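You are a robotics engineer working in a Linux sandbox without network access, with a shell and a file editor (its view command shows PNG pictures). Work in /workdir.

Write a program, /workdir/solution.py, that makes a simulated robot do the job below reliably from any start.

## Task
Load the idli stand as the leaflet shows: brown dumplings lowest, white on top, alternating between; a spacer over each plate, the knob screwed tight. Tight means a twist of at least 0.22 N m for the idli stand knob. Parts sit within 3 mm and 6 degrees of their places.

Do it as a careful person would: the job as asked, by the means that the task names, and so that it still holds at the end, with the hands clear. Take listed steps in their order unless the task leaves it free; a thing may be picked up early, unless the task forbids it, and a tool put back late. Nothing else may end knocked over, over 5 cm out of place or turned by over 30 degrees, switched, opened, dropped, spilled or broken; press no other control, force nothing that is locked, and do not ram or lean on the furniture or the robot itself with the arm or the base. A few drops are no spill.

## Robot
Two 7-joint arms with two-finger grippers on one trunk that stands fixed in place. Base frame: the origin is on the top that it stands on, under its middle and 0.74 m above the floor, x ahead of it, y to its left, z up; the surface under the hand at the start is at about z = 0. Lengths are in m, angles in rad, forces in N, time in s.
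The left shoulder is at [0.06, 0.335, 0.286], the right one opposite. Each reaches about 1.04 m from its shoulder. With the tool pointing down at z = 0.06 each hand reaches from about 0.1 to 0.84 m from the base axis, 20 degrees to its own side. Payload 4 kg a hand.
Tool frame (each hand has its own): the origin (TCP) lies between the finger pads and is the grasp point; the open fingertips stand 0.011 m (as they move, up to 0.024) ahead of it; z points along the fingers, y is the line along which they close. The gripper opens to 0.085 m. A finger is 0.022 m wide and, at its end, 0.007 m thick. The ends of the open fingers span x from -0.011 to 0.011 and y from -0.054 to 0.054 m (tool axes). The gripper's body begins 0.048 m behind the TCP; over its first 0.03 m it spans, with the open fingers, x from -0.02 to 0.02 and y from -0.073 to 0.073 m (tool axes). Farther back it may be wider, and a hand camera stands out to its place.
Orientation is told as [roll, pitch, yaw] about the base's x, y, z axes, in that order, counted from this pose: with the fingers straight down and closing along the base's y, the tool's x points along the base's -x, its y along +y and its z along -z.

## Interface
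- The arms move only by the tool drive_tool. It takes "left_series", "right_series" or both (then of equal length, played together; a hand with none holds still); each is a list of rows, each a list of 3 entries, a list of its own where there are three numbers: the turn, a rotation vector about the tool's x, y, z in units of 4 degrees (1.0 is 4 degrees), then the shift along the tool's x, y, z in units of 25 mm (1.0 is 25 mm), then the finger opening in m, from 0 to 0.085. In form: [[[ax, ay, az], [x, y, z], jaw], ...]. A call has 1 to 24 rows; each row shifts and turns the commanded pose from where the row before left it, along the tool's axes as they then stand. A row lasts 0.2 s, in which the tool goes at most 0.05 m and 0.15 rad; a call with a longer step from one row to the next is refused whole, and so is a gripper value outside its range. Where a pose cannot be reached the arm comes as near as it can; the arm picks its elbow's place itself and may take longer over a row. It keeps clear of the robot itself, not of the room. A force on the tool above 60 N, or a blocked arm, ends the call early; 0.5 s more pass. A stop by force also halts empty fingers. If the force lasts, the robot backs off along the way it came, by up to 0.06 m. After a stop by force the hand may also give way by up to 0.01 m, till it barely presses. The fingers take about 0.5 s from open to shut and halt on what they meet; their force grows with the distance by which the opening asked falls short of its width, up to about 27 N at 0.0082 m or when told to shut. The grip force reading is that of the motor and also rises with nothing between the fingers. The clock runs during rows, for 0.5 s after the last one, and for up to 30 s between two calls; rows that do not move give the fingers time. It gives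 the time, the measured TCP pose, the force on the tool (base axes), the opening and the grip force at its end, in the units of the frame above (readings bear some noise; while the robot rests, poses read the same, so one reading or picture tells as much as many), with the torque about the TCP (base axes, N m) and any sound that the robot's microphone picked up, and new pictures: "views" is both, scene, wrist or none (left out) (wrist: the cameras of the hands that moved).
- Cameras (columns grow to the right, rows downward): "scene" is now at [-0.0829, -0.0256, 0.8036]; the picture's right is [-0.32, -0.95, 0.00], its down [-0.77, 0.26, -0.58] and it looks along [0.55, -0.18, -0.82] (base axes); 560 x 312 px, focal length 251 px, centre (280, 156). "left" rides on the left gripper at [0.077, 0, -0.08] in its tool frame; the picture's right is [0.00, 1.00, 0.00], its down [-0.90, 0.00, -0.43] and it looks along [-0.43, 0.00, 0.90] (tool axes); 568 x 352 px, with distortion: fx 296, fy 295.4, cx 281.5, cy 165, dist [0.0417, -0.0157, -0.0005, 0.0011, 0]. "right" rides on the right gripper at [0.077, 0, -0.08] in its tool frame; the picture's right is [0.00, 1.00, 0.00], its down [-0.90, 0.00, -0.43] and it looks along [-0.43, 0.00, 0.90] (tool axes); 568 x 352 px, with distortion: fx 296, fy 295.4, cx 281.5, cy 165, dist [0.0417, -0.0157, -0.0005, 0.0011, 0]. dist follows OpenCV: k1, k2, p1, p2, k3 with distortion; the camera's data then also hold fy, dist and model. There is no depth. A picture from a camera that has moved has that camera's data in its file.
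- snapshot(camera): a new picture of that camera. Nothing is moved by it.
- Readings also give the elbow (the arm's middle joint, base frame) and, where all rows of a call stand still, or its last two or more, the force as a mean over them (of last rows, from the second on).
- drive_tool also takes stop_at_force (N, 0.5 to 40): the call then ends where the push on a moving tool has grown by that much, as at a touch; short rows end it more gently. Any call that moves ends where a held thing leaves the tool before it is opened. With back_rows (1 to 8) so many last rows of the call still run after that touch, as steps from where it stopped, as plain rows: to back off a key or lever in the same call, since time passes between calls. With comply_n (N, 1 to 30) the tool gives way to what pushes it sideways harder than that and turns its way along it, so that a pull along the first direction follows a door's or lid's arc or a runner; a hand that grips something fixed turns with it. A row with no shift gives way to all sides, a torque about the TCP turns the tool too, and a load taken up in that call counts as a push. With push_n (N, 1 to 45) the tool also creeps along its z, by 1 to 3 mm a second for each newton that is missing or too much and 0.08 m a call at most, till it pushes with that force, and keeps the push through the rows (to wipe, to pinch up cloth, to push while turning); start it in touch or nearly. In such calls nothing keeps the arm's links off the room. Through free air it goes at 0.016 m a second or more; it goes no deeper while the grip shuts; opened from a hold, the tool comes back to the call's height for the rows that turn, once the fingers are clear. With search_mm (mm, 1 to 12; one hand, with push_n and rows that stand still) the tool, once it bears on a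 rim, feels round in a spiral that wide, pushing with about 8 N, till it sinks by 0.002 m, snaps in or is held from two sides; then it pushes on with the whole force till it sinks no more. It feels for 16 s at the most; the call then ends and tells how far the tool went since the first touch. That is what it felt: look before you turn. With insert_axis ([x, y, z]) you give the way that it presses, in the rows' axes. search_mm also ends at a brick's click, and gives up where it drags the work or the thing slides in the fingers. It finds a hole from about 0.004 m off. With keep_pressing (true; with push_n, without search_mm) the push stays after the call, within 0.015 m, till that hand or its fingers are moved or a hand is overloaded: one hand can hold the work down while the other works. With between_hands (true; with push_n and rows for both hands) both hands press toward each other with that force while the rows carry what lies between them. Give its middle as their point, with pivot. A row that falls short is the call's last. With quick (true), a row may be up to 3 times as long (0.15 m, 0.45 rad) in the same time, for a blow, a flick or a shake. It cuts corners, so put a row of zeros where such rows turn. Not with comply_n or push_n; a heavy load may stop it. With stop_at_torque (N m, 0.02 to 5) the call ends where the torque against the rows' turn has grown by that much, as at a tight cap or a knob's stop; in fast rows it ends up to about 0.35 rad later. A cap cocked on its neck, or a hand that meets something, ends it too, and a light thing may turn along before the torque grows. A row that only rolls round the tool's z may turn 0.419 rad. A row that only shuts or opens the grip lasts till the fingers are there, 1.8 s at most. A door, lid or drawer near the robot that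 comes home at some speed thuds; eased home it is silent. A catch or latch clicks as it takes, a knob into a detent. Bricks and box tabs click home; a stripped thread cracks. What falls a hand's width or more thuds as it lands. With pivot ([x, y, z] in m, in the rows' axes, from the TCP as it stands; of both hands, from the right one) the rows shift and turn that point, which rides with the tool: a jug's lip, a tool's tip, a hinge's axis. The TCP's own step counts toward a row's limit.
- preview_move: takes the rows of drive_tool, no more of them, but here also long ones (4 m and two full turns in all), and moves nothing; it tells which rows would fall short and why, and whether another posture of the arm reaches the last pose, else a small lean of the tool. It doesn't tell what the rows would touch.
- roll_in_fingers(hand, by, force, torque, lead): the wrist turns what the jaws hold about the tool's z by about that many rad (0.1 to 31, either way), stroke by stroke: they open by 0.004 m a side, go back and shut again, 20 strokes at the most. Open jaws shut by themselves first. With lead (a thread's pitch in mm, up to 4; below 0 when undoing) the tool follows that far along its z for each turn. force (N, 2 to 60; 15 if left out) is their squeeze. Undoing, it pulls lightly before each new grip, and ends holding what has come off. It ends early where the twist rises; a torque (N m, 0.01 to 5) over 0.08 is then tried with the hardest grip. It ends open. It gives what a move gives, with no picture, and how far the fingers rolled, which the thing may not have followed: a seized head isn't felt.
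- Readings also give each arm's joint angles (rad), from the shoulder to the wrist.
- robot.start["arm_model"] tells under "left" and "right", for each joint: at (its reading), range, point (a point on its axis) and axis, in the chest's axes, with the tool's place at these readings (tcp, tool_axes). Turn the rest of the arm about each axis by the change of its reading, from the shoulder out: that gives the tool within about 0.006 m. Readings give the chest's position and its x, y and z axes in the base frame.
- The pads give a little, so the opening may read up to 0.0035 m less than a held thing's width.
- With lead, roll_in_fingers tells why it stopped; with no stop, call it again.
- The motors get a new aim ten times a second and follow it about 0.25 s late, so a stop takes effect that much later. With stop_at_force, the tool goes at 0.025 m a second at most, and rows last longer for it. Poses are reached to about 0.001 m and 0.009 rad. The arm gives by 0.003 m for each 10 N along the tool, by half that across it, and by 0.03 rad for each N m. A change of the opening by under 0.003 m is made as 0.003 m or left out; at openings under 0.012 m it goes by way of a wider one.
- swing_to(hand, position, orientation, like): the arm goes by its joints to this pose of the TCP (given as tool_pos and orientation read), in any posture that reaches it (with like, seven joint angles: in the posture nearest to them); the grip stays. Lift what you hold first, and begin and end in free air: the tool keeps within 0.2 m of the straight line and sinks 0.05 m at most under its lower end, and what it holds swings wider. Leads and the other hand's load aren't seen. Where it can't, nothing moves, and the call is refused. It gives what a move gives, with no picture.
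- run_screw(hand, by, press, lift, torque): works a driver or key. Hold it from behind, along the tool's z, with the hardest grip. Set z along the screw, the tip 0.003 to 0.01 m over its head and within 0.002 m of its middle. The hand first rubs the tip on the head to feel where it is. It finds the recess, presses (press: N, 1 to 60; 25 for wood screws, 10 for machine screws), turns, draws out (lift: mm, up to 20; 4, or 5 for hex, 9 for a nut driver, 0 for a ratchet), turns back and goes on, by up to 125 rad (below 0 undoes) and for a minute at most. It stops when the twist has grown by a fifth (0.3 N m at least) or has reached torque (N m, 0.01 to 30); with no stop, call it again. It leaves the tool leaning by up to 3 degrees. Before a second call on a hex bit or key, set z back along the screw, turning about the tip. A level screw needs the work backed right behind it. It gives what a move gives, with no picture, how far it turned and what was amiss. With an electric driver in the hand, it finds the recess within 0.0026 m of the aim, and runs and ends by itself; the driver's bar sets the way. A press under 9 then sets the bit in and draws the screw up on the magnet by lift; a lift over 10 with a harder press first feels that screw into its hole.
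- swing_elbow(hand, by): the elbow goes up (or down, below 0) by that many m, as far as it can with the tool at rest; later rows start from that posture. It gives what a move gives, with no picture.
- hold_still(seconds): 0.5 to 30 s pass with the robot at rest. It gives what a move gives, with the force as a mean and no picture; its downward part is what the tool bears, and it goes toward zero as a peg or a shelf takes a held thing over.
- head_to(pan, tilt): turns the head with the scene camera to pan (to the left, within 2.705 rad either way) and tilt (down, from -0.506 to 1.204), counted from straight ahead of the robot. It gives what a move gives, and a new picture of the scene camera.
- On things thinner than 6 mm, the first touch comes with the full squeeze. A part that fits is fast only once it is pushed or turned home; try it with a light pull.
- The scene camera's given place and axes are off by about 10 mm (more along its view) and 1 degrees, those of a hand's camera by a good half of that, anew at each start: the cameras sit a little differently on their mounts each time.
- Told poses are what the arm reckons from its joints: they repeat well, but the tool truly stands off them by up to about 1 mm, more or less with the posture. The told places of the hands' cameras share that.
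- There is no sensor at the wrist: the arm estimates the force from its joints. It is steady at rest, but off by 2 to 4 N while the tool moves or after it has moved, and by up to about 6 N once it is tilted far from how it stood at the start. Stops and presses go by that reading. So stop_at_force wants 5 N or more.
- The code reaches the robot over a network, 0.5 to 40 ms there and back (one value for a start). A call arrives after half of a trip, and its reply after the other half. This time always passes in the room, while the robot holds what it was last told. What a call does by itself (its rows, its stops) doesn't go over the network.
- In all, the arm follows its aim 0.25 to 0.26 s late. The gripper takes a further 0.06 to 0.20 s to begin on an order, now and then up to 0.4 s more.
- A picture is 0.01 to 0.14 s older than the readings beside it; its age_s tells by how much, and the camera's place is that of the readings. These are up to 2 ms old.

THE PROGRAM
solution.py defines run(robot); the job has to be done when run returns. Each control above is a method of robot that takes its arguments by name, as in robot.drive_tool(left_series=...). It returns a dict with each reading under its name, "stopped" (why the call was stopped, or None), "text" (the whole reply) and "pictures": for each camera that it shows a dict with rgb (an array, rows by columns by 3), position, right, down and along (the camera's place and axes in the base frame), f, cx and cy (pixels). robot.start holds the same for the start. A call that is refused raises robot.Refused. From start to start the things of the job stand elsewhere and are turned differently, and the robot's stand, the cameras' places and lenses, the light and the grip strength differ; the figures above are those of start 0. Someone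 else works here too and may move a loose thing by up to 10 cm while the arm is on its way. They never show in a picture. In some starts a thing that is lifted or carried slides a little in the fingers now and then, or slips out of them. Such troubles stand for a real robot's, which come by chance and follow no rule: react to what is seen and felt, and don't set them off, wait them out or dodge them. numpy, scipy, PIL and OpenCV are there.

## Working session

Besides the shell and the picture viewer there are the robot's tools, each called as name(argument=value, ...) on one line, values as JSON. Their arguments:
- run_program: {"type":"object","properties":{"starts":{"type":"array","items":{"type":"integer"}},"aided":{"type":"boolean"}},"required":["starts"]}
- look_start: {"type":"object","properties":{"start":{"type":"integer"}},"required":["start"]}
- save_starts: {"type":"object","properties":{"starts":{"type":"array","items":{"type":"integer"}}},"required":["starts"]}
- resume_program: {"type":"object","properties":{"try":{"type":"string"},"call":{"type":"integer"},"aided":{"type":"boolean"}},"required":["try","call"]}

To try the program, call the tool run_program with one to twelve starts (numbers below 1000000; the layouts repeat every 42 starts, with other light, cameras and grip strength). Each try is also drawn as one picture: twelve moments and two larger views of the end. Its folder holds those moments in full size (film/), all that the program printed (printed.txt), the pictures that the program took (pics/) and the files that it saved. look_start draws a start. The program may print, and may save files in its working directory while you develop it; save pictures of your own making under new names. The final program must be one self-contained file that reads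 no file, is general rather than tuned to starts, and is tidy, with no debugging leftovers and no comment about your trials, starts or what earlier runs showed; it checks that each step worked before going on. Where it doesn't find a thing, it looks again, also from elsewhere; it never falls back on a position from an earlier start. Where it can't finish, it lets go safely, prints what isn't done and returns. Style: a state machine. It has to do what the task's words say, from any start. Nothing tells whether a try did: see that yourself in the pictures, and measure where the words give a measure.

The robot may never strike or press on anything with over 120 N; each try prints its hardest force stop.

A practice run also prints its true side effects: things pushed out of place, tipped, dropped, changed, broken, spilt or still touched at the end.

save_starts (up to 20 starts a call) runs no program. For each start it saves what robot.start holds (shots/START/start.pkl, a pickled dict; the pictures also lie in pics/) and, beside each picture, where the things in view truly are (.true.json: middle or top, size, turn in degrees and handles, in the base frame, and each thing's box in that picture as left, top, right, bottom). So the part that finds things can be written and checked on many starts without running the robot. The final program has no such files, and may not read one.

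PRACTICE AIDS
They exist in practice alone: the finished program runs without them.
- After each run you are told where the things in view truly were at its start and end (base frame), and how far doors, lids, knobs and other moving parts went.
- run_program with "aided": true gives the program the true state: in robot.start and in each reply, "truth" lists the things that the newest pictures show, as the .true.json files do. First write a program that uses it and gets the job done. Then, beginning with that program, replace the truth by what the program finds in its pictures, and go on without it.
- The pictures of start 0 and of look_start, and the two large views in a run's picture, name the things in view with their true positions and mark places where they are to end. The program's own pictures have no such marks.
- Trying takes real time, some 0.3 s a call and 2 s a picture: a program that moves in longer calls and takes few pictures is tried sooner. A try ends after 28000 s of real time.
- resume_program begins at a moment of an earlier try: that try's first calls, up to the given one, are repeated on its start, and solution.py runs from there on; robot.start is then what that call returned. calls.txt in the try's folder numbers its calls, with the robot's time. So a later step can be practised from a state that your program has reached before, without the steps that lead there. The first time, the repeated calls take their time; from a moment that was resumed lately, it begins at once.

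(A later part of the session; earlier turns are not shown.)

```bash
cd /workdir; ls; ls src dev; wc -l src/*.py; cat src/m_job.py
```

```text
dev
pics
runs
shots
solution.py
src
start0
dev:
build.py
c1.py
c2.pkl
c2.py
col.py
core.py
crop.py
ed.py
lay.py
lg.py
lib0.py
lib1.py
lk.py
m1.png
m2.png
meas.py
meas2.py
mont.py
o1.txt
o2.txt
p1.py
p2.py
p3.py
t1.py
t2.py
t3.py
t4.py
tab.py
top.py
tri.py
w.py
x0.pkl
x1.py
x1b.py
x2.py
x3.py
x4.py
xb.py

src:
a_head.py
b_arm.py
d_view.py
e_room.py
f_things.py
f_when_seen.py
g_plan.py
h_world.py
k_rig.py
m_job.py
   86 src/a_head.py
  110 src/b_arm.py
   83 src/d_view.py
  122 src/e_room.py
  120 src/f_things.py
  241 src/f_when_seen.py
  149 src/g_plan.py
  266 src/h_world.py
  165 src/k_rig.py
  593 src/m_job.py
 1935 total

# ---------------------------------------------------------------- the job

@dataclass(frozen=True)
class Step:
    """One part of the leaflet's build."""
    kind: Kind
    tier: int
    well: int = 0

    def __str__(self):
        return "the knob" if self.kind is KNOB else f"{self.kind.name} of tier {self.tier + 1}"


FILLINGS = ((BROWN,) * 4, (BROWN, WHITE) * 2, (WHITE,) * 4)
RECIPE = [step for tier, filling in enumerate(FILLINGS) for step in (
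    Step(PLATE, tier), Step(SPACER, tier), *(Step(kind, tier, well) for well, kind in enumerate(filling)))]
RECIPE.append(Step(KNOB, len(FILLINGS)))

MOST_TRIES, MOST_TROUBLES = 12, 60
SNUG = 0.0022               # how near to the middle of its well a dumpling has to be seen
PITCH = 0.00125
SEAT_TWIST, PROOF_TWIST = 0.45, 0.33

State = Enum("State", "SURVEY SEARCH CHOOSE CALIBRATE AIM PICK CARRY THREAD SET_DOWN SCREW CHECK "
                      "RECOVER PUT_BACK FINISH GIVE_UP END")


class Job:
    """The state machine. Each state is the method of that name, and returns the next state."""

    def __init__(self, robot):
        self.rig = Rig(robot)
        self.world = World({side: hand.arm for side, hand in self.rig.hands.items()})
        self.hand = self.rig.hands["right"]     # the hand at work; the other one is parked
        self.plan = None                        # the transfer under way
        self.done = 0                           # steps of the recipe that are done
        self.tries = 0                          # setbacks at the present step
        self.fumbles = 0                        # setbacks with the part that is in the hand
        self.troubles = 0
        self.hints = []                         # where missing parts were last known to be
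        self.written_off = 0                    # parts that the last search did not find
        self.unsure = False                     # whether a part went to the stand and has not been checked

    def run(self):
        state = State.SURVEY
        while state is not State.END:
            try:
                state = getattr(self, state.name.lower())()
            except Trouble as trouble:
                print(f"{state.name}: {trouble}")
                self.tries += 1
                self.troubles += 1
                if state in (State.FINISH, State.GIVE_UP):
                    state = State.END
                elif self.tries > MOST_TRIES or self.troubles > MOST_TROUBLES:
                    state = State.GIVE_UP
                else:
                    state = State.RECOVER if self.world.tray else State.SURVEY

    # ------------------------------------------------------------ helpers

    def joints(self):
        return {side: hand.joints for side, hand in self.rig.hands.items()}

    def goal(self):
        """Where the present step's part belongs, by the latest look at the stand."""
        step, top = RECIPE[self.done], self.world.top()
        seat = at_height(top.at, COLLAR_TOP + TIER * step.tier)
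        if step.kind is PLATE:
            first = self.world.stack[0] if self.world.stack else top
            return Thing(PLATE, seat, turn(2, first.yaw + 45 * DEG * step.tier))
        if step.kind in DUMPLINGS:
            return Thing(step.kind, well_of(top, step.well))
        return Thing(step.kind, seat + HUB_TOP * UP * (step.kind is SPACER))

    def building(self):
        """Whether the transfer under way goes onto the stand, rather than to a spot on the table."""
        return self.world.on_stand(self.plan.goal)

    def follow(self, hand, goal, obstacles):
        if travel_cost(hand.joints, goal) < 0.02:
            return
        upright = hand.pose[1].T @ UP if hand.load else None
        stops = route(hand.arm, obstacles, hand.joints, goal, hand.balls(), upright)
        if stops is None:
            raise Trouble(f"no free way for the {hand.side} arm")
        for joints in stops:
            hand.swing(joints)

    def park(self, hand):
        other = self.rig.hands[opposite(hand.side)]
        if travel_cost(hand.joints, self.world.parked[hand.side]) > 0.3:
            self.follow(hand, self.world.parked[hand.side], self.world.obstacles((other.side, other.joints)))

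    def travel(self, side, joints):
        """Makes this the hand at work and takes it to a posture."""
        self.park(self.rig.hands[opposite(side)])
        self.hand = self.rig.hands[side]
        self.follow(self.hand, joints, self.world.around(side))

    def look_at(self, point, distance, sides=SIDES, leans=(20, 40, 60)):
        """A picture of a point from above, by the hand that gets one most easily; None if neither does."""
        options = [(cost + 0.3 * travel_cost(joints, self.rig.hands[side].joints) + (side != self.hand.side),
                    side, joints)
                   for side in sides for cost, joints in self.world.viewpoints(side, point, distance, leans)]
        if not options:
            return None
        self.travel(*min(options, key=lambda option: option[0])[1:])
        return self.hand.look()

    def observe(self, view):
        before = list(self.world.loose)
        self.world.observe(view)
        self.hints += [part.at for part in before if part not in self.world.loose]

    def missing(self):
        return sum(max(self.world.lacking(kind), 0) for kind in SUPPLY) + (self.world.stand is None)

    # ------------------------------------------------------------ getting to know the table

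    def survey(self):
        """Finds the table, the leaflet and the tray, and gets both arms out of the way."""
        world = self.world
        views = [self.rig.masked(View(self.rig.robot.snapshot(camera="scene")["pictures"]["scene"]))]
        for hand in self.rig.hands.values():
            hand.move(at_height(hand.pose[0], 0.45), step=0.04)
        views += [self.rig.look_from_head(pan, 0.95) for pan in (-0.7, 0.7, 0.0)]
        world.table, world.leaflet = find_leaflet(views, find_table(views))
        world.choose_parking()
        tray = find_tray(views, world.table.centre, 0.7, 0.006)
        view = self.look_at(world.leaflet.world((0, -LEAFLET_DEPTH / 2, 0)), 0.42)
        if view:
            rough, world.leaflet = world.leaflet, refine_leaflet([view], world.leaflet)
            world.table = Patch(world.table.centre + world.leaflet.centre - rough.centre,
                                world.leaflet.heading, TABLE_SIZE)
        view = self.look_at(tray.centre, 0.40)
        if view is None:
            raise Trouble("neither hand can look at the tray")
        world.tray = find_tray([view], tray.centre, 0.24, 0.002)
        self.observe(view)
        return State.SEARCH

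    def search(self):
        """Looks over the table, closer and from elsewhere each round, until no part is missing."""
        world = self.world
        looks = [(at_height(hint, 0), distance) for distance in (0.30, 0.40) for hint in self.hints[-2:]]
        for distance, columns, rows in ((0.40, (0, -0.3, 0.3), (0.08, -0.18)),
                                        (0.32, (-0.12, 0.12, -0.36, 0.36, -0.56, 0.56), (0.14, -0.08, -0.3))):
            looks += [(world.table.world((x, y, 0)), distance) for x in columns for y in rows]
        for point, distance in looks:
            if not self.missing():
                break
            view = self.look_at(point, distance)
            if view:
                self.observe(view)
        self.hints, self.written_off = [], self.missing()
        if world.stand is None or not self.candidates():
            raise Trouble(f"nothing found for {RECIPE[self.done]}" if world.stand else "the stand is not found")
        return State.CHOOSE

    def calibrate(self):
        """Measures how the camera sits on the hand, from several views of one plate."""
        world, side = self.world, self.plan.side
        plates = [part for part in world.loose + [world.top()] if part.kind is PLATE]
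        offers = [(plate, [joints for distance in (0.19, 0.26, 0.37) for cost, joints in world.viewpoints(
            side, plate.middle, distance, (20, 42, 3)) if cost < 4]) for plate in plates]
        plate, choices = max(offers, key=lambda offer: len(offer[1]))
        if len(choices) < 6:
            raise Trouble(f"the {side} hand has no good view of a plate")
        choices, arm = np.array(choices), world.arms[side]
        positions, axes = arm.forward(choices)[:2]
        traits = np.c_[axes[:, :, 0], 2 * axes[:, :, 2], 6 * positions]
        novelty, views, sightings = np.full(len(choices), 3.0), [], []
        for _ in range(10):
            best = np.argmax(novelty - 0.12 * travel_cost(choices, self.rig.hands[side].joints))
            novelty = np.minimum(novelty, np.linalg.norm(traits - traits[best], axis=1))
            self.travel(side, choices[best])
            view = self.hand.look()
            guess = Thing(PLATE, plate.at, sightings[0].thing.axes) if sightings else plate
            sighting = find_near(view, guess, STACKED, lambda s: recognised(s) and len(s.holes) >= 6)
            if sighting is None or gap(sighting.thing.at, plate.at) > 0.025:
                self.observe(view)
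                if plate not in world.things():
                    raise Trouble("the plate to measure the camera by is not where it was")
            else:
                views.append(view)
                sightings.append(sighting)
            if len(views) == 7:
                break
        if len(views) < 4:
            raise Trouble("the plate's holes do not show well enough")
        sightings[0].thing = Thing(PLATE, at_height(sightings[0].thing.at, plate.at[2]), turn(2, sightings[0].thing.yaw))
        mount, scatter = calibrate(views, sightings)
        if scatter > 1.6:
            raise Trouble("the pictures of the plate disagree")
        self.hand.mount = mount
        return State.CHOOSE

    # ------------------------------------------------------------ deciding

    def candidates(self):
        """The loose parts that would do for the present step: any on the stand, or else all; the nearest first."""
        parts = [part for part in self.world.loose if part.kind is RECIPE[self.done].kind]
        return sorted(list(filter(self.world.on_stand, parts)) or parts, key=lambda part: gap(part.at, self.goal().at))

    def workable(self, options):
        """The first of these transfers for whose carrying there is a free way; later ones after setbacks."""
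        skip = self.tries // 2 % max(len(options), 1)
        for option in (options[skip:] + options[:skip])[:5]:
            arm, part = self.world.arms[option.side], option.part
            position, axes = arm.forward(option.pick_joints)[:2]
            load = part.seen_from(position - self.world.hover(part) * UP, axes)
            balls = np.vstack([hand_balls(part.kind.width), load.balls()])
            if route(arm, self.world.around(option.side, [part]), option.pick_joints, option.place_joints,
                     balls, axes.T @ UP):
                return option
        return None

    def staging(self, part, goal):
        """A transfer that puts a part where it can be taken for its goal."""
        world = self.world
        for point in world.free_spots(part)[::3][:25]:
            moved = Thing(part.kind, at_height(point, 0), turn(2, part.yaw))
            world.loose.remove(part)
            onward = world.transfers(moved, goal, world.parked)
            world.loose.append(part)
            plan = onward and onward[0].cost < 4 and self.workable(world.transfers(part, moved, self.joints()))
            if plan:
                return plan
        return None

    def preparation(self):
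        """A transfer that is needed before building: the stand into reach, or a small part away from it."""
        world = self.world
        if not world.can_build_at(world.stand.at):
            spots = world.stand.at + np.vstack([ring(radius, 0, 16) for radius in (0.02, 0.03, 0.04, 0.046)])
            for point in spots:
                plan = world.can_build_at(point, 2.0) and self.workable(
                    world.transfers(world.stand, Thing(STAND, point), self.joints()))
                if plan:
                    return plan
        for part in world.loose:
            if part.kind in (SPACER, KNOB) and not world.stays_in_reach(part):
                seat = Thing(part.kind, at_height(world.stand.at, COLLAR_TOP + TIER * (3 if part.kind is KNOB else 0.6)))
                plan = self.staging(part, seat)
                if plan:
                    return plan
        return None

    def choose(self):
        """Picks the next transfer."""
        if self.done == len(RECIPE):
            return State.FINISH
        if self.missing() > self.written_off or not self.world.stand or not self.candidates():
            return State.SEARCH
        goal, parts = self.goal(), self.candidates()
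        if self.world.on_stand(parts[0]) and goal.kind in DUMPLINGS and gap(parts[0].at, goal.at) < SNUG:
            self.world.loose.remove(parts[0])
            return State.CHECK
        plans = chain([self.preparation()] if self.done == 0 else [],
                      (self.workable(self.world.transfers(part, goal, self.joints())) for part in parts),
                      (self.staging(part, goal) for part in parts))
        self.plan = next(filter(None, plans), None)
        if self.plan is None:
            raise Trouble(f"no way found to place {RECIPE[self.done]}")
        if self.rig.hands[self.plan.side].mount is None:
            return State.CALIBRATE
        return State.AIM if self.plan.goal.kind is PLATE and self.building() else State.PICK

    # ------------------------------------------------------------ one transfer

    def aim(self):
        """Finds the rod from where the plate will be held, as the plate will hide it."""
        self.travel(self.plan.side, self.plan.place_joints)
        view = self.hand.look()
        if self.world.follow_stand(view) is None:
            self.lose_stand()
        return State.PICK if gap(self.world.stand.at, self.plan.goal.at) < 0.012 else State.CHOOSE

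    def lose_stand(self):
        """Looks for the stand round its last place."""
        for distance in (0.42, 0.34):
            view = self.look_at(self.world.top().at, distance)
            if view and self.world.follow_stand(view):
                break
        raise Trouble("the stand was not where it had been")

    def pick(self):
        """Looks at the part from above, takes it and lifts it."""
        world, plan = self.world, self.plan
        part, kind, planned = plan.part, plan.part.kind, plan.part.at.copy()
        self.travel(plan.side, plan.pick_joints)
        hand = self.hand
        view = hand.look()
        sighting = fit(view, part, reach=0.008)
        if not (confirmed(sighting) or world.on_stand(part) and sighting and sighting.support > 0.6):
            if part in world.loose:
                world.loose.remove(part)
            self.hints.append(planned)
            self.observe(view)
            raise Trouble(f"the {kind.name} is not where it was")
        part.at, part.axes = sighting.thing.at, sighting.thing.axes
        self.observe(view)
        free = world.approaches(plan.side, part, plan.lean, np.array([plan.pick_heading]), world.around(plan.side, [part]))
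        if gap(part.at, planned) > 0.012 or not np.isfinite(free.cost).any():
            raise Trouble(f"the way down to the {kind.name} has to be planned anew")
        grip = part.at + grip_offset(kind, plan.pick_heading, plan.lean)
        hand.opening = kind.clear
        hand.move(grip + world.hover(part) * UP, tool_axes(plan.pick_heading, plan.lean))
        hand.reach(grip + 0.03 * UP)
        hand.reach(grip, step=0.008, stop_at_force=7)
        self.take_hold(hand, kind)
        hand.load = part.seen_from(*hand.pose)
        hand.load.at[1] = 0
        self.fumbles = 0
        if part in world.loose:
            world.loose.remove(part)
        hand.rise(world.hover(part) if kind is not STAND else 0.01, step=0.015)
        return State.CARRY

    @staticmethod
    def take_hold(hand, kind):
        """Shuts the fingers on a rigid part; closes in on a dumpling by steps that cannot crush it."""
        if kind in DUMPLINGS:
            for opening in (0.039, 0.036, 0.033):
                hand.grip(opening)
            if hand.reading("grasp_force") < 0.8:
                hand.grip(0.036)
                hand.grip(0.032)
        else:
            hand.grip(0.0)
            if abs(hand.width - kind.width) > 0.004:
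                raise Trouble(f"the fingers did not shut on the {kind.name}")

    def check_load(self, view):
        """Measures how the part sits in the fingers; False if it is not seen there."""
        hand, kind = self.hand, self.hand.load.kind
        if kind not in DUMPLINGS and abs(hand.width - kind.width) > 0.004:
            return False
        along = turn(2, bearing((0, 0), hand.pose[1][:, 1]))
        ways = (freedom((0.0005, 0.003, 0.003), (0.05, 0.02, 0.02), along) if kind is PLATE
                else freedom((0.0005, 0.001 if kind in DUMPLINGS else 0.002, 0.002), (), along))
        for reach in (0.003, 0.008):
            sighting = fit(view, hand.held, ways, reach)
            if in_fingers(sighting):
                hand.load = sighting.thing.seen_from(*hand.pose)
                return True
        return False

    def peek(self):
        """Looks past the rim of the held plate, whether the stand is still where it was."""
        world, hand, top = self.world, self.hand, self.world.top()
        leans = self.plan.lean / DEG - np.array([15, 30])
        options = [(cost + 0.3 * travel_cost(joints, hand.joints) + 0.6 * travel_cost(joints, self.plan.place_joints),
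                    joints) for sight in PAST_PLATE for distance in (0.33, 0.40)
                   for cost, joints in world.viewpoints(hand.side, top.middle, distance, leans, sight, hand.balls())]
        for _ in range(2):
            if not options:
                return
            self.travel(hand.side, min(options, key=lambda option: option[0])[1])
            view = hand.look()
            view.cover(hand.held.place(1.04 * hand.held.skin(24)))
            sighting = find_near(view, top, STANDING, recognised, [p for p in world.loose if p.kind is PLATE])
            if sighting and gap(sighting.thing.at, top.at) < 0.009:
                return
            options = [option for option in options if travel_cost(option[1], hand.joints) > 0.5]
        self.fumbles += 1
        raise Trouble("the stand is not where it was")

    def carry(self):
        """Brings the part over its place, and looks at both."""
        world, hand, kind = self.world, self.hand, self.hand.load.kind
        if kind is STAND:
            return State.SET_DOWN
        if kind is PLATE and self.building():
            self.peek()
        self.travel(hand.side, self.plan.place_joints)
        self.unsure = self.building()
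        if kind is KNOB and self.building():
            hand.roll(-hand.roll_left(-1))
        view = hand.look()
        if not self.check_load(view):
            raise Trouble(f"the {kind.name} does not sit in the fingers as it did")
        if not self.building():
            return State.SET_DOWN
        if kind is not PLATE:
            view.cover(hand.held.place(1.1 * hand.held.skin(24)))
            if world.follow_stand(view) is None or gap(self.goal().at, self.plan.goal.at) > 0.015:
                raise Trouble("the stand is not where it was")
        return State.SCREW if kind is KNOB else State.SET_DOWN if kind in DUMPLINGS else State.THREAD

    def present(self, goal, z, **options):
        """Holds the part level over a goal, with its base at height z."""
        hand, part = self.hand, self.hand.held
        axes = Rotation.align_vectors([UP], [part.axes[:, 2]])[0].as_matrix() @ hand.pose[1]
        if self.world.keyed(goal):
            axes = turn(2, wrap(goal.yaw - hand.load.carried_to(np.zeros(3), axes).yaw, 90 * DEG)) @ axes
        hand.reach(at_height(goal.at, z), axes, hand.load.at, **options)

    def let_go(self, opening):
        """Opens the fingers and goes straight up from the part."""
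        hand, part = self.hand, self.hand.held
        hand.load = None
        hand.grip(opening)
        hand.rise(self.world.hover(part))
        hand.grip(0.085)

    def feel_for_rod(self, goal):
        """Dabs the held part at the rod's top, each time where the rod is likeliest, until it slips over it."""
        hand = self.hand
        offsets = level_grid((0, 0), 0.004, 0.00025)
        chance = 1 / (1 + (np.linalg.norm(offsets, axis=-1) / 0.0015) ** 2) ** 2
        for _ in range(24):
            best = offsets.reshape(-1, 3)[ndimage.gaussian_filter(chance, 2, mode="constant").argmax()]
            self.present(Thing(goal.kind, goal.at + best, goal.axes), ROD_TOP + 0.005, within=0.0006)
            hand.rise(-0.02, step=0.004, stop_at_force=5)
            if hand.held.at[2] < ROD_TOP - 0.008:
                return
            miss = np.linalg.norm(offsets - at_height(hand.held.at - goal.at, 0), axis=-1)
            chance *= 1 - 0.9 * np.exp(-(miss / 0.0008) ** 4)
            hand.rise(0.007)
        raise Trouble(f"the {goal.kind.name} does not find the rod")

    def thread(self):
        """Lowers a plate or a spacer down the rod until it rests."""
        hand, goal = self.hand, self.goal()
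        self.feel_for_rod(goal)
        for _ in range(6):
            hand.rise(goal.at[2] - 0.006 - hand.held.at[2], step=0.006, stop_at_force=6)
            stuck_at = hand.held.at[2]
            if stuck_at < goal.at[2] + 0.003:
                break
            hand.press_down(10)
            sunk = stuck_at - hand.held.at[2]
            hand.rise(10 * ARM_GIVE)
            if sunk < 0.003:
                if stuck_at < goal.at[2] + 0.009:
                    break
                hand.rise(0.004)
        else:
            raise Trouble(f"the {goal.kind.name} does not go down the rod")
        self.let_go(goal.kind.clear)
        return State.CHECK

    def set_down(self):
        """Puts a dumpling into its well, or any part on the table."""
        hand, goal = self.hand, self.goal() if self.building() else self.plan.goal
        if goal.kind in DUMPLINGS:
            self.present(goal, goal.at[2] + 0.015)
            self.present(goal, goal.at[2] + 0.002, step=0.005, within=0.0005)
        else:
            above = 0.01 if goal.kind is STAND else 0.03
            self.present(goal, goal.at[2] + above)
            hand.rise(-above - 0.008, step=0.004, stop_at_force=5)
        self.let_go(0.044 if goal.kind in DUMPLINGS else goal.kind.clear)
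        if self.building():
            return State.CHECK
        if goal.kind is STAND:
            self.world.stand.at = goal.at
        else:
            self.world.loose.append(goal)
        self.observe(hand.look())
        return State.CHOOSE

    def screw(self):
        """Starts the knob on its thread, runs it down stroke by stroke and proves it tight."""
        hand, goal = self.hand, self.goal()
        self.present(goal, ROD_TOP + 0.006, within=0.0004)
        hand.rise(-0.014, step=0.003, stop_at_force=6)
        hand.press_down(6)
        start, turned = hand.pose[0][2], hand.roll_left(1)
        hand.roll(turned, step=0.3, push_n=6)
        if start - hand.pose[0][2] < 0.5 * PITCH * turned / (2 * np.pi):
            raise Trouble("the knob did not catch the thread")
        hand.load, seat = None, at_height(hand.pose[0], goal.at[2] + 0.004) + grip_offset(KNOB, 0.0, 0.0)

        def regrip(back):
            hand.move(hand.pose[0])
            hand.grip(KNOB.clear)
            if back:
                hand.roll(-hand.roll_left(-1))
            hand.reach(seat, tool_axes(bearing((0, 0), hand.pose[1][:, 0]), 0.0))
            self.take_hold(hand, KNOB)

        for _ in range(11):
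            regrip(back=True)
            stroke = hand.roll_left(1)
            if hand.roll(stroke, step=0.3, push_n=10 if turned < 25 else 20, stop_at_torque=SEAT_TWIST):
                regrip(back=hand.roll_left(1) < 1.2)
                if hand.roll(min(hand.roll_left(1), 1.8), step=0.09, push_n=20, stop_at_torque=PROOF_TWIST):
                    break
            turned += stroke
        else:
            raise Trouble("the knob does not get tight")
        hand.move(hand.pose[0])
        hand.grip(KNOB.clear)
        hand.rise(0.07)
        hand.grip(0.085)
        return State.CHECK

    def sight_goal(self, view):
        """The present step's part at its place in a picture, or None."""
        world, kind = self.world, RECIPE[self.done].kind
        if kind is PLATE:
            return world.follow_stand(view, self.goal())
        if world.follow_stand(view) is None:
            return None
        if kind in DUMPLINGS:
            cover_rod(view, world.stand)
        goal = self.goal()
        sighting = fit(view, goal, STANDING if kind in DUMPLINGS else STACKED, 0.006)
        return sighting if in_place(sighting, goal) else None

    def check(self):
        """Looks whether the present step's part sits in its place; from elsewhere too, if it does not show."""
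        world, kind = self.world, RECIPE[self.done].kind
        self.unsure = False
        views = chain([self.hand.look()], (self.look_at(self.goal().at, distance, [self.hand.side], leans)
                                           for distance, leans in ((0.26, (20, 40)), (0.40, (20, 40, 60)))))
        for view in filter(None, views):
            sighting = self.sight_goal(view)
            if sighting:
                break
        else:
            self.hints.append(world.stand.at)
            raise Trouble(f"{RECIPE[self.done]} is not seen in its place")
        part, goal = sighting.thing, self.goal()
        if kind in DUMPLINGS and gap(part.at, goal.at) > SNUG or world.keyed(goal) and (
                abs(wrap(part.yaw - goal.yaw, 90 * DEG)) > 3 * DEG):
            world.loose.append(Thing(kind, at_height(part.at, goal.at[2]), turn(2, part.yaw)))
            raise Trouble(f"{RECIPE[self.done]} has to be set right")
        world.stack.append(Thing(kind, goal.at, turn(2, part.yaw)))
        self.done, self.tries = self.done + 1, 0
        self.observe(view)
        return State.CHOOSE

    # ------------------------------------------------------------ when it goes otherwise

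    def recover(self):
        """Gets the hand clear, and finds out whether it still has its part."""
        hand = self.hand
        hand.aim = hand.pose
        self.fumbles += 1
        if hand.load:
            self.hints.append(hand.held.at)
            if not self.check_load(hand.look()):
                self.fumbles += 1
                if not hand.feels_load():
                    hand.load = None
        if not hand.load:
            hand.grip(max(hand.opening, hand.width + 0.012) if hand.width < 0.07 else 0.085)
        near = self.world.stand and gap(hand.pose[0], self.world.stand.at) < 0.15
        hand.rise(max((ROD_TOP + 0.07 if near else 0.12) - hand.pose[0][2], 0.005), step=0.015)
        if hand.load:
            return State.CARRY if self.fumbles < 2 else State.PUT_BACK
        hand.grip(0.085)
        return State.CHECK if self.unsure else State.CHOOSE

    def put_back(self):
        """Takes a part that cannot go on to its goal to a free place, where it can be taken anew."""
        world, hand, part = self.world, self.hand, self.plan.part
        home = [part.at] if part.kind in DUMPLINGS and not world.on_stand(part) else []
        for point in chain(home, world.free_spots(part)[::2][:30]):
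            goal = Thing(part.kind, point)
            rated = world.approaches(hand.side, goal, self.plan.lean, HEADINGS, world.around(hand.side))
            costs = np.nan_to_num(rated.cost + 0.3 * travel_cost(rated.joints, hand.joints), nan=np.inf).ravel()
            if costs.min() < 5:
                self.plan.goal, self.unsure = goal, False
                self.travel(hand.side, rated.joints.reshape(-1, 7)[costs.argmin()])
                return State.SET_DOWN
        raise Trouble(f"there is no place to put the {part.kind.name} down")

    def finish(self):
        self.park(self.hand)
        print("The idli stand is loaded and its knob is tight.")
        return State.END

    def give_up(self):
        """Sets down what is in the hand, gets clear and tells what is left."""
        print(f"Not done: {RECIPE[self.done]} and the {len(RECIPE) - self.done - 1} steps after it.")
        hand = self.hand
        hand.aim = hand.pose
        if hand.load:
            hand.rise(-hand.held.at[2], step=0.006, stop_at_force=5)
            hand.load = None
        hand.grip(min(hand.width + 0.02, 0.085))
        hand.move(at_height(hand.pose[0], max(hand.pose[0][2], ROD_TOP + 0.09)))
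        return State.END


def run(robot):
    Job(robot).run()
```

```bash
cd /workdir; cat src/a_head.py src/f_things.py src/f_when_seen.py
```

```text
"""Loads the idli stand: three plates, a spacer and four dumplings on each, then the knob.

Layers, from the bottom up: geometry, arm model, obstacles, cameras and detectors, motion,
and the state machine (class Job) that works through the leaflet's steps.
Lengths are in metres and angles in radians, in the robot's base frame unless noted.
"""
from dataclasses import dataclass, field
from enum import Enum
from itertools import chain

import cv2
import numpy as np
from scipy import ndimage
from scipy.optimize import least_squares
from scipy.sparse.csgraph import dijkstra
from scipy.spatial import cKDTree
from scipy.spatial.transform import Rotation

SIDES = ("left", "right")
UP = np.array([0.0, 0.0, 1.0])
DEG = np.pi / 180


# ---------------------------------------------------------------- geometry

def wrap(angle, period=2 * np.pi):
    return (angle + period / 2) % period - period / 2


def flat(heading):
    """Level unit vector(s) with the given heading."""
    return np.stack([np.cos(heading), np.sin(heading), np.zeros_like(heading)], -1)


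def at_height(point, z):
    return np.array([point[0], point[1], z], float)


def gap(a, b):
    """Level distance between two points."""
    return float(np.hypot(a[0] - b[0], a[1] - b[1]))


def bearing(start, end):
    return float(np.arctan2(end[1] - start[1], end[0] - start[0]))


def turn(axis, angle):
    """Rotation matrices about the x (0), y (1) or z (2) axis."""
    angle = np.asarray(angle, float)
    i, j = (axis + 1) % 3, (axis + 2) % 3
    out = np.zeros(angle.shape + (3, 3))
    out[..., axis, axis] = 1
    out[..., i, i] = out[..., j, j] = np.cos(angle)
    out[..., j, i] = np.sin(angle)
    out[..., i, j] = -np.sin(angle)
    return out


def rotation(vector):
    return Rotation.from_rotvec(vector).as_matrix()


def rotation_vector(matrix):
    return Rotation.from_matrix(matrix).as_rotvec()


def tool_axes(heading, lean):
    """Fingers down, leaned toward the heading; a positive lean puts the camera on top."""
    return turn(2, heading) @ turn(1, np.pi - np.asarray(lean)) @ turn(2, np.pi)


def ring(radius, z, count, phase=0.0):
    return radius * flat(phase + np.arange(count) * 2 * np.pi / count) + z * UP


FINGERS_DOWN = np.diag([-1.0, 1.0, -1.0])


def axes_from_angles(angles):
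    return Rotation.from_euler("xyz", angles).as_matrix() @ FINGERS_DOWN


def angles_from_axes(axes):
    return Rotation.from_matrix(axes @ FINGERS_DOWN).as_euler("xyz")


# ---------------------------------------------------------------- the parts

PLATE_FACE, HUB_TOP, HUB_RADIUS, BORE_RADIUS = 0.012, 0.026, 0.011, 0.0045
WELL_CIRCLE, WELL_FLOOR = 0.046, 0.002
COLLAR_TOP, ROD_TOP, ROD_RADIUS, TIER = 0.022, 0.163, 0.004, 0.044
STEAM_HOLES = np.vstack([ring(0.052, PLATE_FACE, 4), ring(0.064, PLATE_FACE, 4, 6 * DEG),
                         ring(0.064, PLATE_FACE, 4, -6 * DEG)])


@dataclass(frozen=True)
class Kind:
    """A kind of part: its shape and how it is held."""
    name: str
    profile: tuple          # (radius, height) points of its outline, from the base up
    rough: float            # how far the true outline strays from that
    width: float            # between the fingers when held
    clear: float            # the opening with which the fingers go round it
    bite: float             # how far above its base the fingers end
    leans: tuple            # leans of the tool in degrees, the best first

    @property
    def radius(self):
        return max(r for r, _ in self.profile)

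    @property
    def waist(self):
        """The height at which it is widest."""
        return float(np.mean([z for r, z in self.profile if r == self.radius]))

    @property
    def height(self):
        return self.profile[-1][1]


DUMPLING = dict(profile=((0.011, 0), (0.0160, 0.005), (0.0178, 0.012), (0.0158, 0.019), (0.009, 0.027), (0.001, 0.033)),
                rough=0.0007, width=0.035, clear=0.048, bite=0.0125, leans=(0, 10, -10, 20, -20, 30, -30, 40))
PLATE = Kind("plate", ((0.066, 0), (0.082, PLATE_FACE - 0.001), (0.082, PLATE_FACE), (HUB_RADIUS, HUB_TOP)),
             0.0001, 0.022, 0.044, 0.0147, (40, 47, 34, 54, 61))
SPACER = Kind("spacer", ((0.011, 0), (0.011, 0.018)), 0.0001, 0.022, 0.042, 0.003, (40, 47, 34, 54, 61, 20, 0, -20))
KNOB = Kind("knob", ((0.0105, 0), (0.018, 0.014), (0.018, 0.025), (0.016, 0.027)),
            0.0005, 0.0355, 0.054, 0.008, (0, 20, -20, 40, -35, 55))
BROWN = Kind("brown dumpling", **DUMPLING)
WHITE = Kind("white dumpling", **DUMPLING)
STAND = Kind("stand", ((0.062, 0), (0.062, 0.003), (HUB_RADIUS, COLLAR_TOP)), 0.0001, 0.008, 0.040, 0.130, (47, 54, 61))
DUMPLINGS = (BROWN, WHITE)


@dataclass(eq=False)
class Thing:
    """One part: the middle of its base and its own axes. A plate's x axis points to steam holes."""
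    kind: Kind
    at: np.ndarray
    axes: np.ndarray = field(default_factory=lambda: np.eye(3))

    @property
    def yaw(self):
        return bearing((0, 0), self.axes[:, 0])

    @property
    def tilt(self):
        return float(np.arccos(np.clip(self.axes[2, 2], -1, 1)))

    @property
    def middle(self):
        return self.place(self.kind.waist * UP)

    def place(self, points):
        """Points of the part's own frame, in the frame that the part is given in."""
        return self.at + points @ self.axes.T

    def moved(self, motion):
        """The part after a shift (first three numbers) and a turn about its middle (last three)."""
        spin = rotation(motion[3:])
        return Thing(self.kind, self.middle + motion[:3] + spin @ (self.at - self.middle), spin @ self.axes)

    def seen_from(self, position, axes):
        return Thing(self.kind, (self.at - position) @ axes, axes.T @ self.axes)

    def carried_to(self, position, axes):
        return Thing(self.kind, position + axes @ self.at, axes @ self.axes)

    def skin(self, count=72):
        """Points on its surface, in its own frame."""
        return np.vstack([ring(radius, z, count) for radius, z in self.kind.profile])

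    def posts(self):
        """Upright cylinders (x, y, radius, top) that hold it."""
        x, y, z = self.at
        if self.kind is PLATE:
            return [(x, y, PLATE.radius, z + PLATE_FACE), (x, y, HUB_RADIUS, z + HUB_TOP)]
        if self.kind is STAND:
            return [(x, y, STAND.radius, 0.008), (x, y, 0.035, 0.016), (x, y, HUB_RADIUS, COLLAR_TOP),
                    (x, y, ROD_RADIUS, ROD_TOP)]
        points = self.place(self.skin(12))
        return [(*self.middle[:2], np.hypot(*(points - self.middle)[:, :2].T).max(), points[:, 2].max())]

    def balls(self):
        """Balls that hold it, for when it is carried."""
        if self.kind is PLATE:
            rim = np.vstack([ring(0.071, 0.008, 16), ring(0.035, 0.008, 6)])
            return np.c_[self.place(rim), np.full(len(rim), 0.012)]
        if self.kind is STAND:
            return np.c_[self.place(ring(0.052, 0.010, 12)), np.full(12, 0.010)]
        return np.array([[*self.middle, self.kind.radius + 0.002]])


def well_of(plate, index):
    return plate.place(ring(WELL_CIRCLE, WELL_FLOOR, 4, 45 * DEG)[index])


def grip_offset(kind, heading, lean):
    """From the middle of a part's base to the TCP, with the pads' lowest corner on the part's axis."""
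    axes = tool_axes(heading, lean)
    tip = fingertip(kind.width)
    corner = -0.011 * np.clip(lean / (35 * DEG), -1, 1)
    offset = -axes[..., 0] * corner - axes[..., 2] * tip
    offset[..., 2] = kind.bite + tip * np.cos(lean) + 0.011 * abs(np.sin(lean))
    return offset


# ---------------------------------------------------------------- finding parts in pictures

def freedom(shifts=(), spins=(), axes=np.eye(3)):
    """The ways a part may differ from a guess: likely shifts along and turns about the given axes."""
    rows = [np.r_[size * axis, 0, 0, 0] for size, axis in zip(shifts, axes.T) if size]
    return np.array(rows + [np.r_[0, 0, 0, size * axis] for size, axis in zip(spins, axes.T) if size])


STANDING = freedom((0.02, 0.02), (0, 0, 0.2))
STACKED = freedom((0.02, 0.02, 0.002), (0.02, 0.02, 0.2))


@dataclass
class Sighting:
    """A part as fitted to one picture."""
    thing: Thing
    shown: float            # the share of its outline that the picture shows
    support: float          # the share of that which lies on an edge
    holes: dict             # of a plate: the pixels of the steam holes that were found
    inside: dict            # its colour
    outside: dict           # the colour round it

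    def contrast(self, name):
        return self.inside[name] - self.outside[name]


def outline(view, thing, count=48):
    """Points of a part (in its own frame) on its outline in a picture, and the outward normals there."""
    points, normals = thing.skin(), ring(1, 0, count)[:, :2]
    return points[(view.project(thing.place(points)) @ normals.T).argmax(0)], normals


def nearest_edges(view, pixels, normals, reach):
    """The likeliest colour edge along each normal: how far out it lies, and how strong it is."""
    steps = np.arange(-np.ceil(reach) - 1, np.ceil(reach) + 1.1, 0.5)
    lines = pixels[:, None] + normals[:, None] * steps[:, None]
    aside = normals[:, None, ::-1] * (1, -1)
    colours = sum(view.sample(view.colour, lines + side * aside) for side in (-1, 0, 1)) / 3
    slope = np.linalg.norm(np.gradient(colours, 0.5, axis=1), axis=-1) / (colours[..., 0].mean(1)[:, None] + 15)
    before, here, after = slope[:, :-2], slope[:, 1:-1], slope[:, 2:]
    peaks = np.where((here >= before) & (here > after) & view.shows(lines)[:, 1:-1], here, 0)
    best = np.arange(len(pixels)), (peaks * np.exp(-(steps[1:-1] / reach) ** 2)).argmax(1)
    bend = np.minimum(before[best] + after[best] - 2 * here[best], -1e-6)
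    return steps[1:-1][best[1]] + np.clip(0.25 * (before[best] - after[best]) / bend, -0.3, 0.3), peaks[best]


def steam_holes(view, plate, slack):
    """Looks for the pattern of holes on a plate's face; returns the turn that fits and the holes' pixels."""
    step = 0.0005
    face = level_grid((0, 0), 0.076, step, PLATE_FACE)
    pixels = view.project(plate.place(face))
    picture = view.sample(view.colour, pixels)
    blur = [cv2.GaussianBlur(picture, (0, 0), size / step) for size in (0.0009, 0.0022)]
    spot = (blur[0] - blur[1]) / (blur[1][..., :1] + 15)
    strength = np.hypot(np.minimum(spot[..., 0], 0), np.linalg.norm(spot[..., 1:], axis=-1))
    strength *= ndimage.minimum_filter(view.shows(pixels), 11)
    cells = np.argwhere((strength == ndimage.maximum_filter(strength, 7)) & (strength > 0.018))
    if len(cells) < 3:
        return 0.0, {}
    spots, scores = face[tuple(cells.T)], np.minimum(strength[tuple(cells.T)], 0.08)
    shifts = level_grid((0, 0), slack, 0.001).reshape(-1, 1, 3)
    turns = np.arange(-45, 45) * DEG
    places = (STEAM_HOLES @ np.swapaxes(turn(2, turns), 1, 2))[:, None] + shifts
    distance, nearest = cKDTree(spots).query(places)
    matches = scores[nearest] * np.exp(-(distance / 0.0014) ** 2)
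    best = np.unravel_index(matches.sum(-1).argmax(), matches.shape[:2])
    found = {}
    for index in np.flatnonzero(distance[best] < 0.0016):
        row, column = cells[nearest[best][index]]
        patch = np.s_[max(row - 4, 0):row + 5, max(column - 4, 0):column + 5]
        weights = np.maximum(strength[patch] - 0.5 * strength[row, column], 0)[..., None]
        found[index] = (pixels[patch] * weights).sum((0, 1)) / weights.sum()
    return turns[best[0]], found


def fit(view, guess, ways=STANDING, reach=0.004):
    """Moves a guess, in the given ways, until it lies on the part's edges and holes in a picture."""
    scale = view.scale_at(guess.middle)
    noise = np.hypot(0.5, guess.kind.rough * scale)
    amounts, thing, holes = np.zeros(len(ways) + 1), guess, {}
    rounds = [max(reach * scale, 3), max(reach * scale / 2, 3 * noise), 3 * noise]
    for number, span in enumerate(rounds):
        if guess.kind is PLATE and number:
            spin, holes = steam_holes(view, thing, 0.003 if number == 1 else 0.001)
            guess, thing = (Thing(PLATE, part.at, part.axes @ turn(2, spin)) for part in (guess, thing))
        points, normals = outline(view, thing)
        pixels = view.project(thing.place(points))
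        shown = view.shows(pixels - 2 * normals) & view.shows(pixels + 2 * normals)
        if shown.sum() < 8:
            return None
        offsets, strength = nearest_edges(view, pixels, normals, span)
        edges = (pixels * normals).sum(1) + offsets
        weights = shown * np.minimum(strength / 0.06, 1) / noise * (0.4 if len(holes) > 4 else 1)
        marks, targets = STEAM_HOLES[list(holes)], np.reshape(list(holes.values()), (-1, 2))

        def misses(amounts):
            part = guess.moved(amounts[:-1] @ ways)
            seen = view.project(part.place(np.vstack([points, marks])))
            off_edge = (seen[:len(points)] * normals).sum(1) + amounts[-1] * noise / 2 - edges
            return np.r_[weights * off_edge, (seen[len(points):] - targets).ravel() / 0.4, amounts]

        amounts = least_squares(misses, amounts, loss="cauchy", f_scale=span / noise / 2, xtol=1e-3, ftol=1e-3).x
        thing = guess.moved(amounts[:-1] @ ways)
        left = np.abs(misses(amounts)[:len(points)]) / np.maximum(weights, 1e-6)
        support = ((left < max(span / 1.5, 2 * noise)) & (strength > 0.025))[shown].mean()
        if support < 0.4:
            return None
    middle = view.project(thing.middle)
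    inner = np.vstack([middle + share * (pixels[shown] - middle) for share in (0.55, 0.75)])
    outer = (pixels + normals * (2.5 + 0.0015 * scale))[shown]
    inside, outside = ({name: float(np.median(view.sample(getattr(view, name), band)))
                        for name in ("light", "warmth", "redness", "yellowness")} for band in (inner, outer))
    return Sighting(thing, shown.mean(), support, holes, inside, outside)


def prominence(view, kind):
    """A picture in which this kind of part is bright against the table and the tray."""
    if kind is SPACER:
        return view.yellowness * (view.redness > -0.05)
    if kind is KNOB:
        return -view.light - 0.5 * view.warmth
    if kind is WHITE:
        return view.light - 0.5 * view.warmth
    if kind is BROWN:
        return 2 * (np.minimum(view.redness, 0.15) - view.yellowness)
    return 0.3 * view.light - view.warmth


def blobs(view, kind, z):
    """Pixels where a picture has a blob like this kind of part standing at height z, the likeliest first."""
    step = 0.004 if kind.radius > 0.05 else 0.0025
    grid = level_grid(view.onto([view.centre], z)[0], min(1.4 * (view.origin[2] - z), 0.5), step, z + kind.waist)
    pixels = view.project(grid)
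    shown = view.shows(pixels).astype(np.float32)
    values = view.sample(prominence(view, kind), pixels) * shown
    radii = np.linalg.norm(level_grid((0, 0), step * np.ceil(1.2 * kind.radius / step + 3), step), axis=-1)
    means, enough = [], True
    for area in (radii < kind.radius, (radii > kind.radius + step) & (radii < 1.2 * kind.radius + 3 * step)):
        total, share = (cv2.filter2D(image, -1, area / area.sum(), borderType=cv2.BORDER_CONSTANT)
                        for image in (values, shown))
        means.append(total / np.maximum(share, 0.01))
        enough &= share > 0.4
    score = (means[0] - means[1]) * enough
    peaks = (score == ndimage.maximum_filter(score, int(2 * kind.radius / step))) & (score > 0.12)
    middles = pixels[peaks][np.argsort(-score[peaks])]
    patches = middles[:, None] + ring(0.55 * kind.radius * view.focal[0] / (view.origin[2] - z), 0, 12)[:, :2]
    return [middle for middle, patch in zip(middles, patches) if has_colours(
        kind, *(np.median(view.sample(image, patch)) for image in (view.redness, view.yellowness)))][:9]


def has_colours(kind, redness, yellowness):
    if kind is SPACER:
        return redness > 0 and yellowness > 0.4
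    if kind is BROWN:
        return redness > 0.16 and yellowness < 0.2
    return -0.15 < redness < 0.18 and abs(yellowness) < 0.35


def recognised(sighting):
    """Whether a fit has the outline and the colours of its kind, and stands out as that kind does."""
    if sighting is None:
        return False
    kind = sighting.thing.kind
    if kind is PLATE and len(sighting.holes) >= 6 and sighting.support > 0.5:
        return True
    lighter, warmer = sighting.contrast("light"), sighting.contrast("warmth")
    stands_out = {WHITE: lighter > 0.3, KNOB: lighter < -0.1 and lighter + warmer < -0.4,
                  PLATE: warmer < -0.12, STAND: warmer < -0.12}.get(kind, True)
    return (sighting.shown > 0.45 and sighting.support > 0.8 and stands_out
            and has_colours(kind, sighting.inside["redness"], sighting.inside["yellowness"]))


def confirmed(sighting):
    """Whether a fit bears out a part that is known to be about there; glare may wash out its colours."""
    return recognised(sighting) or sighting is not None and sighting.shown > 0.45 and sighting.support > 0.85 and (
        abs(sighting.contrast("light")) + abs(sighting.contrast("warmth")) > 0.12)


def in_fingers(sighting):
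    """Whether a fit shows the part that should be between the fingers."""
    if sighting is None or sighting.thing.kind is PLATE:
        return sighting is not None and len(sighting.holes) >= 3 and sighting.support > 0.6
    return sighting.support > 0.65 and has_colours(
        sighting.thing.kind, sighting.inside["redness"], sighting.inside["yellowness"])


def in_place(sighting, goal):
    """Whether a fit shows the part at or near its goal on the stand, where steel is all round it."""
    if sighting is None or abs(sighting.thing.at[2] - goal.at[2]) > 0.005:
        return False
    if goal.kind in (PLATE, STAND):
        return recognised(sighting) and (goal.kind is STAND or len(sighting.holes) >= 3)
    return sighting.support > 0.65 and has_colours(goal.kind, sighting.inside["redness"], sighting.inside["yellowness"])


def spot(view, kind, floor):
    """The parts of one kind in a picture; floor(point) is the height that a part there stands on."""
    found = []
    for pixel in blobs(view, kind, floor(None)):
        z = floor(view.onto([pixel], floor(None) + kind.waist)[0])
        sighting = fit(view, Thing(kind, at_height(view.onto([pixel], z + kind.waist)[0], z)), reach=0.005)
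        if recognised(sighting) and all(gap(sighting.thing.at, other.thing.at) > kind.radius for other in found):
            found.append(sighting)
    return found


def find_near(view, guess, ways, accept, others=()):
    """Fits a part at its expected place; failing that, where its like shows nearby, away from the others."""
    sighting = fit(view, guess, ways, reach=0.007)
    if accept(sighting):
        return sighting
    places = [s.thing.at for s in spot(view, guess.kind, lambda _: guess.at[2]) if gap(s.thing.at, guess.at) < 0.15]
    for place in sorted(places, key=lambda place: gap(place, guess.at)):
        sighting = fit(view, Thing(guess.kind, place, guess.axes), ways)
        if accept(sighting) and all(gap(place, other.at) > 0.04 for other in others):
            return sighting
    return None


def calibrate(views, sightings):
    """A hand camera's mount, and the scatter in pixels, from its pictures of one plate at rest.

    The holes of one picture share the arm's error, so their mean counts for less than their pattern.
    """
    ways = freedom((0.01, 0.01, 0.0005), (0, 0, 0.1))
    spread = np.repeat([0.01, 0.005], 3)
    plate = sightings[0].thing

    def pixel_misses(amounts):
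        part = plate.moved(amounts[6:] @ ways)
        for view, sighting in zip(views, sightings):
            view.remount(amounts[:6] * spread)
            yield view.project(part.place(STEAM_HOLES[list(sighting.holes)])) - list(sighting.holes.values())

    def misses(amounts):
        return np.concatenate([amounts] + [np.r_[off.mean(0) / 0.6, (off - off.mean(0)).ravel() / 0.2]
                                           for off in pixel_misses(amounts)])

    amounts = least_squares(misses, np.zeros(6 + len(ways)), loss="soft_l1", f_scale=2.0).x
    return amounts[:6] * spread, np.percentile(np.abs(np.vstack(list(pixel_misses(amounts)))), 80)
```

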